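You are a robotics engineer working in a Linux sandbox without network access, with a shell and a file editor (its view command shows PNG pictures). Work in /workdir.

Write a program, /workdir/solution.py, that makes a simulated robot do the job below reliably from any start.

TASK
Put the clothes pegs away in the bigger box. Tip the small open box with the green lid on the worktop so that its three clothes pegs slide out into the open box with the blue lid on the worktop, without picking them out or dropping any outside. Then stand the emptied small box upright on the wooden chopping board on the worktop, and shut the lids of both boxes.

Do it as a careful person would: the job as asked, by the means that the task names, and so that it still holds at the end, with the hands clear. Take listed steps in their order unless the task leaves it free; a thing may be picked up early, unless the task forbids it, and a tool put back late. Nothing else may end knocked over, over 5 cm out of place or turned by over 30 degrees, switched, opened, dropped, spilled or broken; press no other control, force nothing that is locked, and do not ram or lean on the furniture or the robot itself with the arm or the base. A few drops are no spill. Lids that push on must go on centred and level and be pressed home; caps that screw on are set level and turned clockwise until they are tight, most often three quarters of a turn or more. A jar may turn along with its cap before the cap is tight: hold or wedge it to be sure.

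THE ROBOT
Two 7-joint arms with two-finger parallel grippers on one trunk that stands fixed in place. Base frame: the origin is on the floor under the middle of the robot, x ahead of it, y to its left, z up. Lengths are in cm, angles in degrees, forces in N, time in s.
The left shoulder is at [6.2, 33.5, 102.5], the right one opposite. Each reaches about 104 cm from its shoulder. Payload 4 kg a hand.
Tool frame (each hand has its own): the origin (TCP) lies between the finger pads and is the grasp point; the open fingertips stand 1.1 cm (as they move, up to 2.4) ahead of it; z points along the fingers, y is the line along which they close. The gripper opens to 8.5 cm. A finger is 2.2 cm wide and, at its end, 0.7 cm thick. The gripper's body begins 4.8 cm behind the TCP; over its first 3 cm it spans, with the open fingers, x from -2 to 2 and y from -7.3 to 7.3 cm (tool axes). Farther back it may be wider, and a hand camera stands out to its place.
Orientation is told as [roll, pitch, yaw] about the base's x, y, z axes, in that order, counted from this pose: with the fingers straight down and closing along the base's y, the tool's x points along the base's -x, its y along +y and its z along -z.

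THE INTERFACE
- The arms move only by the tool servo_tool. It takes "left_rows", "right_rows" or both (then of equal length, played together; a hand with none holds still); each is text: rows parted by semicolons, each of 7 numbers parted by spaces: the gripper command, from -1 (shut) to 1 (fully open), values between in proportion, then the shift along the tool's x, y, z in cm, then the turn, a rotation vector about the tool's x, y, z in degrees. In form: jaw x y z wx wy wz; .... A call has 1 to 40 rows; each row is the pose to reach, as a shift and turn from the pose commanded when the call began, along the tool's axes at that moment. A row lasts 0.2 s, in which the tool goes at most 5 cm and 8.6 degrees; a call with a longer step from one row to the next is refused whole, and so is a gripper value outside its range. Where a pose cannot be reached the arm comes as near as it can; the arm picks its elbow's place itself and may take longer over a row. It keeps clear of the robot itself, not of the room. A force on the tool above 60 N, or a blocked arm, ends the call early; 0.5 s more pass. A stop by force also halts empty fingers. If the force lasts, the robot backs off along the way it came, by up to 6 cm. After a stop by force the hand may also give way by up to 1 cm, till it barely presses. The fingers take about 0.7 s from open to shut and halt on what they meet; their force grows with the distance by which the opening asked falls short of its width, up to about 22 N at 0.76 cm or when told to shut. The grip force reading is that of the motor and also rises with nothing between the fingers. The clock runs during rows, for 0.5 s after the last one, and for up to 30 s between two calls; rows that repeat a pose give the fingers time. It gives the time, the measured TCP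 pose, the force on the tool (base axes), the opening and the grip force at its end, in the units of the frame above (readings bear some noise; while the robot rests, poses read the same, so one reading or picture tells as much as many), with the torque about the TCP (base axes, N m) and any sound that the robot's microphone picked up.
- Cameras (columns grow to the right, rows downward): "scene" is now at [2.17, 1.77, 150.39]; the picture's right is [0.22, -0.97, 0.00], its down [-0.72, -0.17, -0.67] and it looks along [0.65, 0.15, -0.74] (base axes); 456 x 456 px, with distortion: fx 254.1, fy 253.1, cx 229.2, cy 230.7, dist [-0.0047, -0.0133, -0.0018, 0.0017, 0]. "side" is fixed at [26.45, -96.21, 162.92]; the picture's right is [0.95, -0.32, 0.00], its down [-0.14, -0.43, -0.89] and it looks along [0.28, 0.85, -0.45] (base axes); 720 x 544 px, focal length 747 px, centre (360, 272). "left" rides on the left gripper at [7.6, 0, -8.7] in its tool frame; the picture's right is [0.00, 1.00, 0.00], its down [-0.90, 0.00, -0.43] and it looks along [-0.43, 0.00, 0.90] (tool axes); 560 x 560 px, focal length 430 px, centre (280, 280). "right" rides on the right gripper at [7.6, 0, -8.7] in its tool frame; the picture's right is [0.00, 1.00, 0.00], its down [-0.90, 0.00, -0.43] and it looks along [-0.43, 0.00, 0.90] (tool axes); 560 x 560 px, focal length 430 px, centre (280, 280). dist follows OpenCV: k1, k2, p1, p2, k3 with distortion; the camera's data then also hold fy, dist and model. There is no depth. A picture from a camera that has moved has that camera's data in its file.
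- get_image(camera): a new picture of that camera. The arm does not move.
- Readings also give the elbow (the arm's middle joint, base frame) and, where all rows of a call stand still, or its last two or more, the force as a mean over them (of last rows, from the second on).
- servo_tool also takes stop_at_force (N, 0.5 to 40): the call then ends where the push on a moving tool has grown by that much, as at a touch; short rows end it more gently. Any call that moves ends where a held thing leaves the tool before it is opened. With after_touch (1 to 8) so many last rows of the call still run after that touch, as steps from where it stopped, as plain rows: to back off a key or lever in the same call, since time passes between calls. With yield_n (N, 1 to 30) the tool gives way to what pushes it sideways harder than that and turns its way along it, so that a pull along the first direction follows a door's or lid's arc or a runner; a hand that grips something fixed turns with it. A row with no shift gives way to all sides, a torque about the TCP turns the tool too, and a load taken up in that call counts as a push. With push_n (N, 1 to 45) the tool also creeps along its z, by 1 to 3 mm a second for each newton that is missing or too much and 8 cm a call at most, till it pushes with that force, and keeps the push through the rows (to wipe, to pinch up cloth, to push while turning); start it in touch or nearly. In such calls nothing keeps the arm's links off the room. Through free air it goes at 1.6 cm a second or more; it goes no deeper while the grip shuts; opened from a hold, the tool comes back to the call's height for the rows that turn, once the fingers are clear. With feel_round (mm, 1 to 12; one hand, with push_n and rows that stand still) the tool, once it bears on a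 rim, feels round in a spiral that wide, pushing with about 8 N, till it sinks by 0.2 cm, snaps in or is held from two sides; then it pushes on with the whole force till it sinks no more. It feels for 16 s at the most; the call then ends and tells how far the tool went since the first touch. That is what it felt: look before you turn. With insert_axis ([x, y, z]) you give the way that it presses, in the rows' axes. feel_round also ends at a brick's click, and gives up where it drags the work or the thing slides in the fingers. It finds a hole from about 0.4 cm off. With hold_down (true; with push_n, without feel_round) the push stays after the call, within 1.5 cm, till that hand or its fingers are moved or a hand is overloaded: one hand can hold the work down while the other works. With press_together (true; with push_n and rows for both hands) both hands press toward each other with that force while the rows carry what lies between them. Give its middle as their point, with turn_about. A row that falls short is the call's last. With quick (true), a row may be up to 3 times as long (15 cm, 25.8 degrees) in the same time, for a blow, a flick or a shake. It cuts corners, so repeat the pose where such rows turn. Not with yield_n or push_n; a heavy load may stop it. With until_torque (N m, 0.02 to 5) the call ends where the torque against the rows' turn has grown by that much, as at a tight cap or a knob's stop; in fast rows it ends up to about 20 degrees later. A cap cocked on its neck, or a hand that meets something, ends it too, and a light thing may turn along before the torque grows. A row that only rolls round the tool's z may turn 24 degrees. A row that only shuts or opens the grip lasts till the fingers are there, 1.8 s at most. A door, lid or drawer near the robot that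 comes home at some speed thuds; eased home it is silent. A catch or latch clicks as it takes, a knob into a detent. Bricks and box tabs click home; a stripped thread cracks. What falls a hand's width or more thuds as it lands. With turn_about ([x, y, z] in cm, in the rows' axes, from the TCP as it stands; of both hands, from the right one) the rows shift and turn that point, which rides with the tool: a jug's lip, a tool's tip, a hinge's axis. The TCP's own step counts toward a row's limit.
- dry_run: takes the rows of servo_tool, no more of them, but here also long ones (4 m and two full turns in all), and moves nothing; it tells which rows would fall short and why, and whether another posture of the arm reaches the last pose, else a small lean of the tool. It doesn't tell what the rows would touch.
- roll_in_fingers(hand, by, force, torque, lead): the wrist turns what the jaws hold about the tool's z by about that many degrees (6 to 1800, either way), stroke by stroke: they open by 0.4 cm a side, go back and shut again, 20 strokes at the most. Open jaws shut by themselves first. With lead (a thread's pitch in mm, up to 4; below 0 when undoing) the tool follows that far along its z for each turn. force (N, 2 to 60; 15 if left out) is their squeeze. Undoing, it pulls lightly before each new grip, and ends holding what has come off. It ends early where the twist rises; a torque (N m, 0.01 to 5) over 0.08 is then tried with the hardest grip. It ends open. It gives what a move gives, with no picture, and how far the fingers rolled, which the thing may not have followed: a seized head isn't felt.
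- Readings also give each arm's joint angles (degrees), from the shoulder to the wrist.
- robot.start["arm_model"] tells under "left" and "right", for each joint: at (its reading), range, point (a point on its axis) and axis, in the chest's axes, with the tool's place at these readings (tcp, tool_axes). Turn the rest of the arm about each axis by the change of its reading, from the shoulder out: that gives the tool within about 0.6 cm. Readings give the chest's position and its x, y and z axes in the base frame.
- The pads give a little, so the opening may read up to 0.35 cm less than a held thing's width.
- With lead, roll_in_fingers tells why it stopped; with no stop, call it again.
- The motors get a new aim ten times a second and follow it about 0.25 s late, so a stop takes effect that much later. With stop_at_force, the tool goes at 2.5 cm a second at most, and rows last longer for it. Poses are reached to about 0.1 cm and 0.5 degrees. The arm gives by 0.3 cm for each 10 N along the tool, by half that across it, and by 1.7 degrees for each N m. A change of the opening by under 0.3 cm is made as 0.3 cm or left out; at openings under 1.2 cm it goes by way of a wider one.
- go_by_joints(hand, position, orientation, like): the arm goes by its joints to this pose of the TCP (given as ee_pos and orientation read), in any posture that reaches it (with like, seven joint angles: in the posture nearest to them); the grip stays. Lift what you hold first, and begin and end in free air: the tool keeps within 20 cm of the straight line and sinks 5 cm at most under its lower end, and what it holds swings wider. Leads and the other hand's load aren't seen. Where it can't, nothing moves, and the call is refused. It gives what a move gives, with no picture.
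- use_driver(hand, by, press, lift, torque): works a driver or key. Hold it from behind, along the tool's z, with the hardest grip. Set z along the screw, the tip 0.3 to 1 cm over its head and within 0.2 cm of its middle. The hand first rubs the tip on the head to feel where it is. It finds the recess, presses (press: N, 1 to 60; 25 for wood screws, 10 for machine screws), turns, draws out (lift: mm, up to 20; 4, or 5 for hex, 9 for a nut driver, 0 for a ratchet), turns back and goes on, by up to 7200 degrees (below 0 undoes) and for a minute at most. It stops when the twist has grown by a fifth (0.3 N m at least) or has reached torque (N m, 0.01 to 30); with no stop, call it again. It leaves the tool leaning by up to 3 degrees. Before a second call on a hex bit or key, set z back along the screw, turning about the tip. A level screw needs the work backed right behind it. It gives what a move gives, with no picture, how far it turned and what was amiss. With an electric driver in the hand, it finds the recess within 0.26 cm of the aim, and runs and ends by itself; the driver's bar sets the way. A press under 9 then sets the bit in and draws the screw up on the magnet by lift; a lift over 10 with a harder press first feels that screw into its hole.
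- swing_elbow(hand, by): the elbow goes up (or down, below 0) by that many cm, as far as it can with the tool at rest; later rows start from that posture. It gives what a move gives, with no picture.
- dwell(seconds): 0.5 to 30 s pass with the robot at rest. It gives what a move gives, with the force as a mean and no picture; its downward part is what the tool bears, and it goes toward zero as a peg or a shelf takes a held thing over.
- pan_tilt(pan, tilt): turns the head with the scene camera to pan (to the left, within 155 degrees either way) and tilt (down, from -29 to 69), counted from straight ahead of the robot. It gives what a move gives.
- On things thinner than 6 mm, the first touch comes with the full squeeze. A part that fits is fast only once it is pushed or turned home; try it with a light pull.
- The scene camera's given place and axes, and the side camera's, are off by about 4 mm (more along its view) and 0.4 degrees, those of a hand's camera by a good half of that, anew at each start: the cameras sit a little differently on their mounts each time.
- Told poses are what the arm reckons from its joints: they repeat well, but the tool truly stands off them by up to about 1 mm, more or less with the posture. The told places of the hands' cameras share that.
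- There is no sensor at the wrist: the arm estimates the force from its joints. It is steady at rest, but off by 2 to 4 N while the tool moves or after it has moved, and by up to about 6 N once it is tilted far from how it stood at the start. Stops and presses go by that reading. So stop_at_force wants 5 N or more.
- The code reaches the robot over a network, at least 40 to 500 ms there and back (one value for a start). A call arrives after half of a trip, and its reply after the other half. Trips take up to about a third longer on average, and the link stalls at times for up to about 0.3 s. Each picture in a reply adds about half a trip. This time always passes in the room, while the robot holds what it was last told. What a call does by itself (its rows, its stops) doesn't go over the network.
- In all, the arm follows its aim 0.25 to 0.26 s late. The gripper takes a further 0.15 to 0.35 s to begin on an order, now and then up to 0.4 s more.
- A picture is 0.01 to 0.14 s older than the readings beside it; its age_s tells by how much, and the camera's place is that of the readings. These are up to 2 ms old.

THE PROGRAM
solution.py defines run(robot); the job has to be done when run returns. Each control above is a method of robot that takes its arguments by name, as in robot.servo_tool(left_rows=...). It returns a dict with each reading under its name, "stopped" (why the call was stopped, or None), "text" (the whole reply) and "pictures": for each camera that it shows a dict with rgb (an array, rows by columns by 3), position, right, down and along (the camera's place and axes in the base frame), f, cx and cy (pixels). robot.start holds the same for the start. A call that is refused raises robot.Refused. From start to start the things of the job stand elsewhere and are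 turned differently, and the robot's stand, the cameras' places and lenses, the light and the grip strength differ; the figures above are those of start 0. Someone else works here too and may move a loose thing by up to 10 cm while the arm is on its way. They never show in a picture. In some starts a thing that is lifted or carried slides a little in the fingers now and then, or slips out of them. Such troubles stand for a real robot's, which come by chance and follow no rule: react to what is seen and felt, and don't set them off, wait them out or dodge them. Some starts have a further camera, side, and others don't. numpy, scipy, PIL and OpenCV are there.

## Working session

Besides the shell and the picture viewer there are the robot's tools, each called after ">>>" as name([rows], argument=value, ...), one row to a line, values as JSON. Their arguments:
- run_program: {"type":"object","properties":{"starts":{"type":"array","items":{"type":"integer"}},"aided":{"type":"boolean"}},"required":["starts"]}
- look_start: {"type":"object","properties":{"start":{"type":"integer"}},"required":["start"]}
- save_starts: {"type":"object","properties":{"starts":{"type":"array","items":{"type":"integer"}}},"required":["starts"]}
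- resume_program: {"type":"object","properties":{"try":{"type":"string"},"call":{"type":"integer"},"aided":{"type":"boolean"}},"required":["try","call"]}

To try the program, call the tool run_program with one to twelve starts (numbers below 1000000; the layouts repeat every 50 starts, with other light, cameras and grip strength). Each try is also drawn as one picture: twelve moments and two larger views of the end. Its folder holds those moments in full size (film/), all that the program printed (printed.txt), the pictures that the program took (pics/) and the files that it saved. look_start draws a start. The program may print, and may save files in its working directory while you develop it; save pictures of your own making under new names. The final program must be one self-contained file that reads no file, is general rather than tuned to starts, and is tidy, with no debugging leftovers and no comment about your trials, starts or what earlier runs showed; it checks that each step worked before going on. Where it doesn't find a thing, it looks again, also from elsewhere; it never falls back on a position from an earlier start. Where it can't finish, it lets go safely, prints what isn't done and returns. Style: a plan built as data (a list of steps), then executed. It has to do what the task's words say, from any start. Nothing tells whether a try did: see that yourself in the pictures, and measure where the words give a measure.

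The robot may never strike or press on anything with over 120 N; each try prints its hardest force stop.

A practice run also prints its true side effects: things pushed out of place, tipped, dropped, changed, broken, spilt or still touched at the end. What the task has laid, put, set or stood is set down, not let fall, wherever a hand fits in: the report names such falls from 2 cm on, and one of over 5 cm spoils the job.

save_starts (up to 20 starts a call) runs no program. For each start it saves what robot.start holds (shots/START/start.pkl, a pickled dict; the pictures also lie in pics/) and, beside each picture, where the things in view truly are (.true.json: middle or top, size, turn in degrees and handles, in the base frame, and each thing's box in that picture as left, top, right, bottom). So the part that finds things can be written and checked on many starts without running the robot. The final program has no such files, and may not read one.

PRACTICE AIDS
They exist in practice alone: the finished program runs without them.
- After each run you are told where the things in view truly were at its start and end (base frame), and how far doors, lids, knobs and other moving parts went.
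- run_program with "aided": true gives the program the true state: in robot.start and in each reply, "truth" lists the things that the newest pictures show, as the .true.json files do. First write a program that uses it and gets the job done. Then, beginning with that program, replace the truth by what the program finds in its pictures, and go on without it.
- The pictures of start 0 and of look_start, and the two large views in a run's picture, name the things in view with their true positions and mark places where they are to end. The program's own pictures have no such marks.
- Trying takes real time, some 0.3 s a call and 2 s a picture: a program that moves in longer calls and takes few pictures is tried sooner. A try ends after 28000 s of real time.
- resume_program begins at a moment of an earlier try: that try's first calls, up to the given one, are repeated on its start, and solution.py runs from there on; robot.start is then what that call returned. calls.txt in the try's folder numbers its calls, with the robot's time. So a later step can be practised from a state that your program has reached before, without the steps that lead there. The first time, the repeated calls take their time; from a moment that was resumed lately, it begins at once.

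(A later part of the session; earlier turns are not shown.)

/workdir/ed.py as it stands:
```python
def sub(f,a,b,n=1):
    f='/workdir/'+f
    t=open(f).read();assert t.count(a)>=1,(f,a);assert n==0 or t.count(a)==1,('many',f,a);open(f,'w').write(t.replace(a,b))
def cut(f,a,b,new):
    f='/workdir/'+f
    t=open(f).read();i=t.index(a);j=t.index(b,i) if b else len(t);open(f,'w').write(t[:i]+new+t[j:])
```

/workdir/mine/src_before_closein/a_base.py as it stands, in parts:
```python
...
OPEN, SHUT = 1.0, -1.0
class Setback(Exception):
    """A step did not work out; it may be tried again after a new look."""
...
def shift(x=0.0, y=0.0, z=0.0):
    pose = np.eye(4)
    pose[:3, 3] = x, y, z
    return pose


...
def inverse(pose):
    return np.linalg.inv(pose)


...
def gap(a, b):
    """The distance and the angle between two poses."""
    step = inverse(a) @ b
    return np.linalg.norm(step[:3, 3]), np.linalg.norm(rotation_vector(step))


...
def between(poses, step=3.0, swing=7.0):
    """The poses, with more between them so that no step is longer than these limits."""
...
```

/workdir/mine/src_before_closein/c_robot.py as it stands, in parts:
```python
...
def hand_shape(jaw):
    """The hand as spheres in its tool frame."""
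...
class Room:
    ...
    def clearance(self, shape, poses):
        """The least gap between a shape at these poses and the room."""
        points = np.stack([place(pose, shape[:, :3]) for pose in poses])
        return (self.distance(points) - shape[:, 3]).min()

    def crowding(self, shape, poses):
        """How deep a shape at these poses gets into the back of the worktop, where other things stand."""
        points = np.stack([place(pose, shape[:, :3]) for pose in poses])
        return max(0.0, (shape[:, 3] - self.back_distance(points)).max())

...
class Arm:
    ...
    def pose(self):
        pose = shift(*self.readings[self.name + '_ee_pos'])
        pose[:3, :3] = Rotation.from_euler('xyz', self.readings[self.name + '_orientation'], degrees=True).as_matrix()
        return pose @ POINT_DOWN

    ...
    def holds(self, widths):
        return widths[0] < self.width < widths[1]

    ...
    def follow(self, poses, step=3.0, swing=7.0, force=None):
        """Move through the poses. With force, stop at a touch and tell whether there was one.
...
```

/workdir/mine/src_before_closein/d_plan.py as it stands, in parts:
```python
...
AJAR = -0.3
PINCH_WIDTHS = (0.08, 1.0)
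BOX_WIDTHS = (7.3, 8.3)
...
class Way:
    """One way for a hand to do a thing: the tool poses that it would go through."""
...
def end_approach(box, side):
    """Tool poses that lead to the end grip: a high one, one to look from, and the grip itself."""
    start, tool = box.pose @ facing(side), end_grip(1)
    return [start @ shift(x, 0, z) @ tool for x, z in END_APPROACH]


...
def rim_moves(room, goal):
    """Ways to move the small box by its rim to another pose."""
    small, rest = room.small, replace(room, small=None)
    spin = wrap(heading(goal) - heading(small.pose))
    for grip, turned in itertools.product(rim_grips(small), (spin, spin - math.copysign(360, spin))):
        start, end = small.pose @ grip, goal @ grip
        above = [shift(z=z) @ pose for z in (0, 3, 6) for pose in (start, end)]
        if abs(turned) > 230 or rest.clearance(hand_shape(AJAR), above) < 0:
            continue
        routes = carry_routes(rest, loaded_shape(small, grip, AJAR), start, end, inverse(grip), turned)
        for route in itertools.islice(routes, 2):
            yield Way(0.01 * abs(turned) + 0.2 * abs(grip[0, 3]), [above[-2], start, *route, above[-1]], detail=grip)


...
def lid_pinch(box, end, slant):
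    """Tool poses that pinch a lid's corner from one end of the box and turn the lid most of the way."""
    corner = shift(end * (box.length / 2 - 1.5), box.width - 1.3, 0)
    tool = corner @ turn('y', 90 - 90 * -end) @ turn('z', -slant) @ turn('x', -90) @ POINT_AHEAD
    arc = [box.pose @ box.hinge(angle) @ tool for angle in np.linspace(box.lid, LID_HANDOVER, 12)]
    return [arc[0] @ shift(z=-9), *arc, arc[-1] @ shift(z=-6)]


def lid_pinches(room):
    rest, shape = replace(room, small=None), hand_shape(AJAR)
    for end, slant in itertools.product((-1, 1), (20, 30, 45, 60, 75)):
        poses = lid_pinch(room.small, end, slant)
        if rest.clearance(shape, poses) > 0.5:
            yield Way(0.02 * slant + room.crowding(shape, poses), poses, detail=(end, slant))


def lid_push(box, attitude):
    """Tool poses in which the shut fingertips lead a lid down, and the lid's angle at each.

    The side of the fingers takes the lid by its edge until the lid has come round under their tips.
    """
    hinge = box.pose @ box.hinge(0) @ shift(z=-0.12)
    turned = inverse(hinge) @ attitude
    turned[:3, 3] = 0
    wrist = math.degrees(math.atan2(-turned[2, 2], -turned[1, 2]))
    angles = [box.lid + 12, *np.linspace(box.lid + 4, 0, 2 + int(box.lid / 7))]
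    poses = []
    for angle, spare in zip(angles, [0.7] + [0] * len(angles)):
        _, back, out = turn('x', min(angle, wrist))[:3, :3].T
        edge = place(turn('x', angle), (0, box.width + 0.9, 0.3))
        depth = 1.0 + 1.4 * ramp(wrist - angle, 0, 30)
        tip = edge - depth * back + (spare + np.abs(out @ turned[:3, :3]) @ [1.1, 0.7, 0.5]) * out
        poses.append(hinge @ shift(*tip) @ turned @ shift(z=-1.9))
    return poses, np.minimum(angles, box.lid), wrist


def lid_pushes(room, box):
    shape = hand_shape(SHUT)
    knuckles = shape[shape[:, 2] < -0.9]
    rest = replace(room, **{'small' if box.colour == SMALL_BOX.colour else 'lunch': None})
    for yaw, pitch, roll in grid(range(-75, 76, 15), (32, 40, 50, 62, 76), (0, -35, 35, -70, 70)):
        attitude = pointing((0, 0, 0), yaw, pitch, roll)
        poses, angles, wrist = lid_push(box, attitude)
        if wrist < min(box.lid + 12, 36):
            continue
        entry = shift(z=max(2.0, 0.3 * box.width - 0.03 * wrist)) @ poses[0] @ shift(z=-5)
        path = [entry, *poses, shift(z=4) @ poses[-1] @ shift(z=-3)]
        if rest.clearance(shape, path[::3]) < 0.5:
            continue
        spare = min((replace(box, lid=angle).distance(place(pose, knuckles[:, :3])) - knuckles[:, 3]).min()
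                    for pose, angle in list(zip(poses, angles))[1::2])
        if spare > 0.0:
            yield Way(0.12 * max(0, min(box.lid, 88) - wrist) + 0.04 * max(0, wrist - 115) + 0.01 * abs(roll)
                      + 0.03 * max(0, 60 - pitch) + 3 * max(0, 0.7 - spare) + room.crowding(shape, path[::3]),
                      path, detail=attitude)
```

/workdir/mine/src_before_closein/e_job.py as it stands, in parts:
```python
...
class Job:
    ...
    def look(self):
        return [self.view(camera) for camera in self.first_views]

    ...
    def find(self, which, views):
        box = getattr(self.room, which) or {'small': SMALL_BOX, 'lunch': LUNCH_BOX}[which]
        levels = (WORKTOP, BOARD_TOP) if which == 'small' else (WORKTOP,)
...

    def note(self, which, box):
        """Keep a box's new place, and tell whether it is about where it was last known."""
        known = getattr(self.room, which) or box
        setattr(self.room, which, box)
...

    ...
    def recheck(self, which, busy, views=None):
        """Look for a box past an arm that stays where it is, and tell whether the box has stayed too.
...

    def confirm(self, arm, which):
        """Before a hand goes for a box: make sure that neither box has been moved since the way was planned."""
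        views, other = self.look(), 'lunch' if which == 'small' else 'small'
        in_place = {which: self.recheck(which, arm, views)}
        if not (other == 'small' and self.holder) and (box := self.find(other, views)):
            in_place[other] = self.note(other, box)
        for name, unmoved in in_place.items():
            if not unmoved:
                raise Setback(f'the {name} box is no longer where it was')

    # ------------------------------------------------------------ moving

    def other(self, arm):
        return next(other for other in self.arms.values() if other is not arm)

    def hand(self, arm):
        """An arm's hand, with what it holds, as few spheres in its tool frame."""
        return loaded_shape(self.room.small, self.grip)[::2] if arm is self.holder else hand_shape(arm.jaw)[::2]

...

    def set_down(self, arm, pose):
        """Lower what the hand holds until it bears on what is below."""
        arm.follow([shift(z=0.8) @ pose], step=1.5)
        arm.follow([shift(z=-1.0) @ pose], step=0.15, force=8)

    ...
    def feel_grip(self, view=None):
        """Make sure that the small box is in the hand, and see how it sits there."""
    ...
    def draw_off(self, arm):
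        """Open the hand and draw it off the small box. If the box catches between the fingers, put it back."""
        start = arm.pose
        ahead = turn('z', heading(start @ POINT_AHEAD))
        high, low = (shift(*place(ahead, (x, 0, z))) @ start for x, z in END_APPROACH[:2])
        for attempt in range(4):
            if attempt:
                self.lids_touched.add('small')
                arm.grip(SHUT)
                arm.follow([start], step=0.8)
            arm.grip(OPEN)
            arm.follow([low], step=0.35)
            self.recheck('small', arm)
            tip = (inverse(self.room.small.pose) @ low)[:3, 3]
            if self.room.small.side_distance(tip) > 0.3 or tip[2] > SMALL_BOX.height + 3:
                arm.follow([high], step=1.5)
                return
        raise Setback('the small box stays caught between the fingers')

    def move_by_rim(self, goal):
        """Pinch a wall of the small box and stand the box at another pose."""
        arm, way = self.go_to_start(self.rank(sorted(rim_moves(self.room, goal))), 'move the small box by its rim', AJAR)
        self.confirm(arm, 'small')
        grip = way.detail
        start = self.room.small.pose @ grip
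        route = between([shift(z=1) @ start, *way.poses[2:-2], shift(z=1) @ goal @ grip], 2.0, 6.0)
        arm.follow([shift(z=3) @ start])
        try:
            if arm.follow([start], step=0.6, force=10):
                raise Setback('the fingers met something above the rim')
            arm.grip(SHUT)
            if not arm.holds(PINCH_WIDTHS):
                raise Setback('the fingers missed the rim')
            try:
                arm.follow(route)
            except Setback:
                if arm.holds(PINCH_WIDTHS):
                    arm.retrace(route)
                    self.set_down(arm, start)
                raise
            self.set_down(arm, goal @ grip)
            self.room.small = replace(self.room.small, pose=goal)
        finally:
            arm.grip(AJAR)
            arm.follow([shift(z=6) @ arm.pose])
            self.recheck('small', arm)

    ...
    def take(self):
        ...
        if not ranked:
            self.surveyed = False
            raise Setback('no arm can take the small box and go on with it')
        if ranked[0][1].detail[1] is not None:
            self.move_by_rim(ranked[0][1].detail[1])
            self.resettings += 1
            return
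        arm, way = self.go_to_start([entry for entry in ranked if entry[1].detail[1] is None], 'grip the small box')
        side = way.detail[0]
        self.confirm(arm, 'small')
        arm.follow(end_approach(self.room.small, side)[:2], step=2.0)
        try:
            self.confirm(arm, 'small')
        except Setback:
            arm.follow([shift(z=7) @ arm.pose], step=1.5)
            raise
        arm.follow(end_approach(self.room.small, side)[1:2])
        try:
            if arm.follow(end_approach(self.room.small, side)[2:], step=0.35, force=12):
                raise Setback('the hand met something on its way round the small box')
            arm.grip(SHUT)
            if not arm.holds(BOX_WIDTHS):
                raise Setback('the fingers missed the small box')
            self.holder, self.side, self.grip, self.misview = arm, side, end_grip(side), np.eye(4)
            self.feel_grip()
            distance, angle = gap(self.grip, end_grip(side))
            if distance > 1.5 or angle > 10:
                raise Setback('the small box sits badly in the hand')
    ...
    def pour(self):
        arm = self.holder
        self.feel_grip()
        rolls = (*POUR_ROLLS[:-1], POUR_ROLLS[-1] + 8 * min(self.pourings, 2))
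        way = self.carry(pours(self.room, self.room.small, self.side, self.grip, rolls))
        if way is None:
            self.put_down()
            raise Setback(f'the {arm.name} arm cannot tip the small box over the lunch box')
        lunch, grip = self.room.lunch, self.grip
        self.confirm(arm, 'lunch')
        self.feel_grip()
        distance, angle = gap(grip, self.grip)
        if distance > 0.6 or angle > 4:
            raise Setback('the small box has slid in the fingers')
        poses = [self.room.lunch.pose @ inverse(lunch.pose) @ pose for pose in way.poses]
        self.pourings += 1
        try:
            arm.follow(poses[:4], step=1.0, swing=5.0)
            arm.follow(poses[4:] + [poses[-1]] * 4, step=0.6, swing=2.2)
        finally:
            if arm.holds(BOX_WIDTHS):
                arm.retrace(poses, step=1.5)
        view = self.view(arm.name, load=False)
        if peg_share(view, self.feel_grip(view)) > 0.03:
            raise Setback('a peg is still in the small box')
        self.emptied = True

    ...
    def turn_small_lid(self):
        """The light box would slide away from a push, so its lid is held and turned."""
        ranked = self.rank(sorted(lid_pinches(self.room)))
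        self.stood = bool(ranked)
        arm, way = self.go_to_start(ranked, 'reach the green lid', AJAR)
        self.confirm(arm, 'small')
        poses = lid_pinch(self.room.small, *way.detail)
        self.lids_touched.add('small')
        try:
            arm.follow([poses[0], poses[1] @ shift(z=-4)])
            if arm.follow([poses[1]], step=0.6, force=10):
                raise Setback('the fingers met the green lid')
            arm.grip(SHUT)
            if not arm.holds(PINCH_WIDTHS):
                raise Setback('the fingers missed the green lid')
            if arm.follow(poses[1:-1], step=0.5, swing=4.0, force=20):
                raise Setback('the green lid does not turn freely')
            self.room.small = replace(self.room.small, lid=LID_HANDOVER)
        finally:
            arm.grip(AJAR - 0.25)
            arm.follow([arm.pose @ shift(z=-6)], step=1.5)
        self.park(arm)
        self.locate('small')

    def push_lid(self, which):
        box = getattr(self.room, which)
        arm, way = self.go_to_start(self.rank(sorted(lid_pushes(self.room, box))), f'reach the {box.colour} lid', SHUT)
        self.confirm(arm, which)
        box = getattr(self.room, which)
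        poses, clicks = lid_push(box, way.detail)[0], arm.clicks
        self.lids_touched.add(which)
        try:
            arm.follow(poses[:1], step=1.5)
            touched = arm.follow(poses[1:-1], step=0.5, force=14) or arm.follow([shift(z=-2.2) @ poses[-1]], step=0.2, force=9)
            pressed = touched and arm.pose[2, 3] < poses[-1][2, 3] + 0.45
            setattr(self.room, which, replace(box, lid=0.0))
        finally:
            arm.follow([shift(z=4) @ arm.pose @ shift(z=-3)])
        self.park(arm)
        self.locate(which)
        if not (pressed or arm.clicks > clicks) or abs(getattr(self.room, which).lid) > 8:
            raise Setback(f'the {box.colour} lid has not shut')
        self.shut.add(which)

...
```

```bash
cd /workdir; python3 - <<'E'
from ed import *
f='src/e_job.py'
cut(f,"    def confirm(self, arm, which):","    # ------------------------------------------------------------ moving",'''    def confirm(self, arm, which):
        """Before a hand goes on toward a box: make sure that neither box has moved since the way was planned."""
        views, other = self.look(), 'lunch' if which == 'small' else 'small'
        in_place = {which: self.recheck(which, arm, views)}
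        if other == 'small' and self.holder:
            grip = self.grip
            self.feel_grip()
            distance, angle = gap(grip, self.grip)
            in_place[other] = distance < 0.6 and angle < 4
        elif box := self.find(other, views):
            in_place[other] = self.note(other, box)
        for name, unmoved in in_place.items():
            if not unmoved:
                raise Setback(f'the {name} box is no longer where it was')

''')
sub(f,"    def set_down(self, arm, pose):",'''    def close_in(self, arm, which, poses, halts, **pace):
        """Go through poses about a box as far as the last halt, with a look at each. Gives them as they lie by then."""
        for first, halt in zip((0, *halts), halts):
            if arm.follow(poses[first:halt + 1], **pace):
                raise Setback(f'the hand met something on its way to the {which} box')
            before = getattr(self.room, which).pose
            self.confirm(arm, which)
            poses = [getattr(self.room, which).pose @ inverse(before) @ pose for pose in poses]
        return poses

    def set_down(self, arm, pose):''')
cut(f,"        self.confirm(arm, 'small')\n        grip = way.detail","            arm.grip(SHUT)\n            if not arm.holds(PINCH_WIDTHS):\n                raise Setback('the fingers missed the rim')",'''        grip = way.detail
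        try:
            _, above, start = self.close_in(arm, 'small', way.poses[:3], (0, 1))
            if arm.follow([above, start], step=0.6, force=10):
                raise Setback('the fingers met something above the rim')
''')
sub(f,"""                raise Setback('the fingers missed the rim')
            try:""","""                raise Setback('the fingers missed the rim')
            route = between([shift(z=1) @ start, *way.poses[3:-2], shift(z=1) @ goal @ grip], 2.0, 6.0)
            try:""")
cut(f,"        side = way.detail[0]\n","        try:\n            if arm.follow(end_approach",'''        side = way.detail[0]
        try:
            _, low, grasp = self.close_in(arm, 'small', way.poses[:3], (0, 1), step=2.0)
        except Setback:
            arm.follow([shift(z=7) @ arm.pose], step=1.5)
            raise
''')
sub(f,"if arm.follow(end_approach(self.room.small, side)[2:], step=0.35, force=12):","if arm.follow([low, grasp], step=0.35, force=12):")
cut(f,"        lunch, grip = self.room.lunch, self.grip\n","        finally:\n            if arm.holds(BOX_WIDTHS)",'''        poses = way.poses
        try:
            poses = self.close_in(arm, 'lunch', poses, (0, 2, 4), step=1.0, swing=5.0)
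            self.pourings += 1
            arm.follow(poses[4:] + [poses[-1]] * 4, step=0.6, swing=2.2)
''')
cut(f,"        self.confirm(arm, 'small')\n        poses = lid_pinch","            arm.grip(SHUT)\n            if not arm.holds(PINCH_WIDTHS):\n                raise Setback('the fingers missed the green lid')",'''        try:
            poses = self.close_in(arm, 'small', way.poses, (0, 1), step=2.0)
            self.lids_touched.add('small')
            if arm.follow(poses[1:3], step=0.6, force=10):
                raise Setback('the fingers met the green lid')
''')
sub(f,"if arm.follow(poses[1:-1], step=0.5, swing=4.0, force=20):","if arm.follow(poses[2:-1], step=0.5, swing=4.0, force=20):")
cut(f,"        self.confirm(arm, which)\n        box = getattr(self.room, which)\n        poses, clicks","        finally:\n            arm.follow([shift(z=4)",'''        clicks = arm.clicks
        self.lids_touched.add(which)
        try:
            *poses, home, _ = self.close_in(arm, which, way.poses, (0, 1, 3), step=0.5, force=14)
            touched = arm.follow(poses[3:], step=0.5, force=14) or arm.follow([shift(z=-2.2) @ home], step=0.2, force=9)
            pressed = touched and arm.pose[2, 3] < home[2, 3] + 0.45
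            setattr(self.room, which, replace(getattr(self.room, which), lid=0.0))
''')
f='src/d_plan.py'
sub(f,"yield Way(0.01 * abs(turned) + 0.2 * abs(grip[0, 3]), [above[-2], start, *route, above[-1]], detail=grip)","yield Way(0.01 * abs(turned) + 0.2 * abs(grip[0, 3]), [*down, *route, shift(z=6) @ end], detail=grip)")
sub(f,"""        above = [shift(z=z) @ pose for z in (0, 3, 6) for pose in (start, end)]
        if abs(turned) > 230 or rest.clearance(hand_shape(AJAR), above) < 0:""","""        down, up = ([shift(z=z) @ pose for z in (6, 3, 0)] for pose in (start, end))
        if abs(turned) > 230 or rest.clearance(hand_shape(AJAR), down + up) < 0:""")
sub(f,"[*down, *route, shift(z=6) @ end]","[*down, *route, up[0]]")
sub(f,"return [arc[0] @ shift(z=-9), *arc, arc[-1] @ shift(z=-6)]","return [arc[0] @ shift(z=-9), arc[0] @ shift(z=-4), *arc, arc[-1] @ shift(z=-6)]")
sub(f,"poses, detail=(end, slant))","poses)")
sub(f,"""room.crowding(shape, path[::3]),
                      path, detail=attitude)""","""room.crowding(shape, path[::3]), path)""")
sub(f,"2 + int(box.lid / 7)","3 + int(box.lid / 8)")
E
sh dev.sh; python3 mock.py 0 1 5 10
```

```text
0 12s n66 grip:r c9.7 y0 p23 h5 | POUR (1, -30, 4, 2.5) c9.7 z15.3 s4 | put 0.0 | green:l c1.2 y-21 p52 h6 | green:l c0.0 y-45 p62 h1 | blue:r c0.7 y15 p50 h2
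1 66s n90 move:r c1.5 y180 p90 h4 | grip:l c4.7 y30 p23 h12 | POUR (-1, -10, 12, 2.7) c4.7 z10.6 s12 | NOCARRY | green:r c0.4 y84 p18 h10 | green:l c0.0 y-45 p62 h1 | blue:r c0.0 y45 p62 h1
5 66s n89 move:r c0.0 y180 p90 h3 | grip:r c4.7 y0 p23 h4 | POUR (1, 70, 4, 2.6) c4.7 z10.2 s4 | put 4.8 | green:r c0.6 y61 p27 h5 | green:l c0.0 y-60 p62 h1 | blue:r c0.0 y75 p76 h2
10 20s n93 move:r c1.5 y180 p90 h3 | grip:l c3.9 y30 p23 h10 | POUR (-1, -50, 4, 3.1) c3.9 z10.9 s4 | put 0.9 | green:l c0.4 y69 p18 h1 | green:l c0.0 y-45 p62 h1 | blue:r c0.0 y60 p76 h1
```

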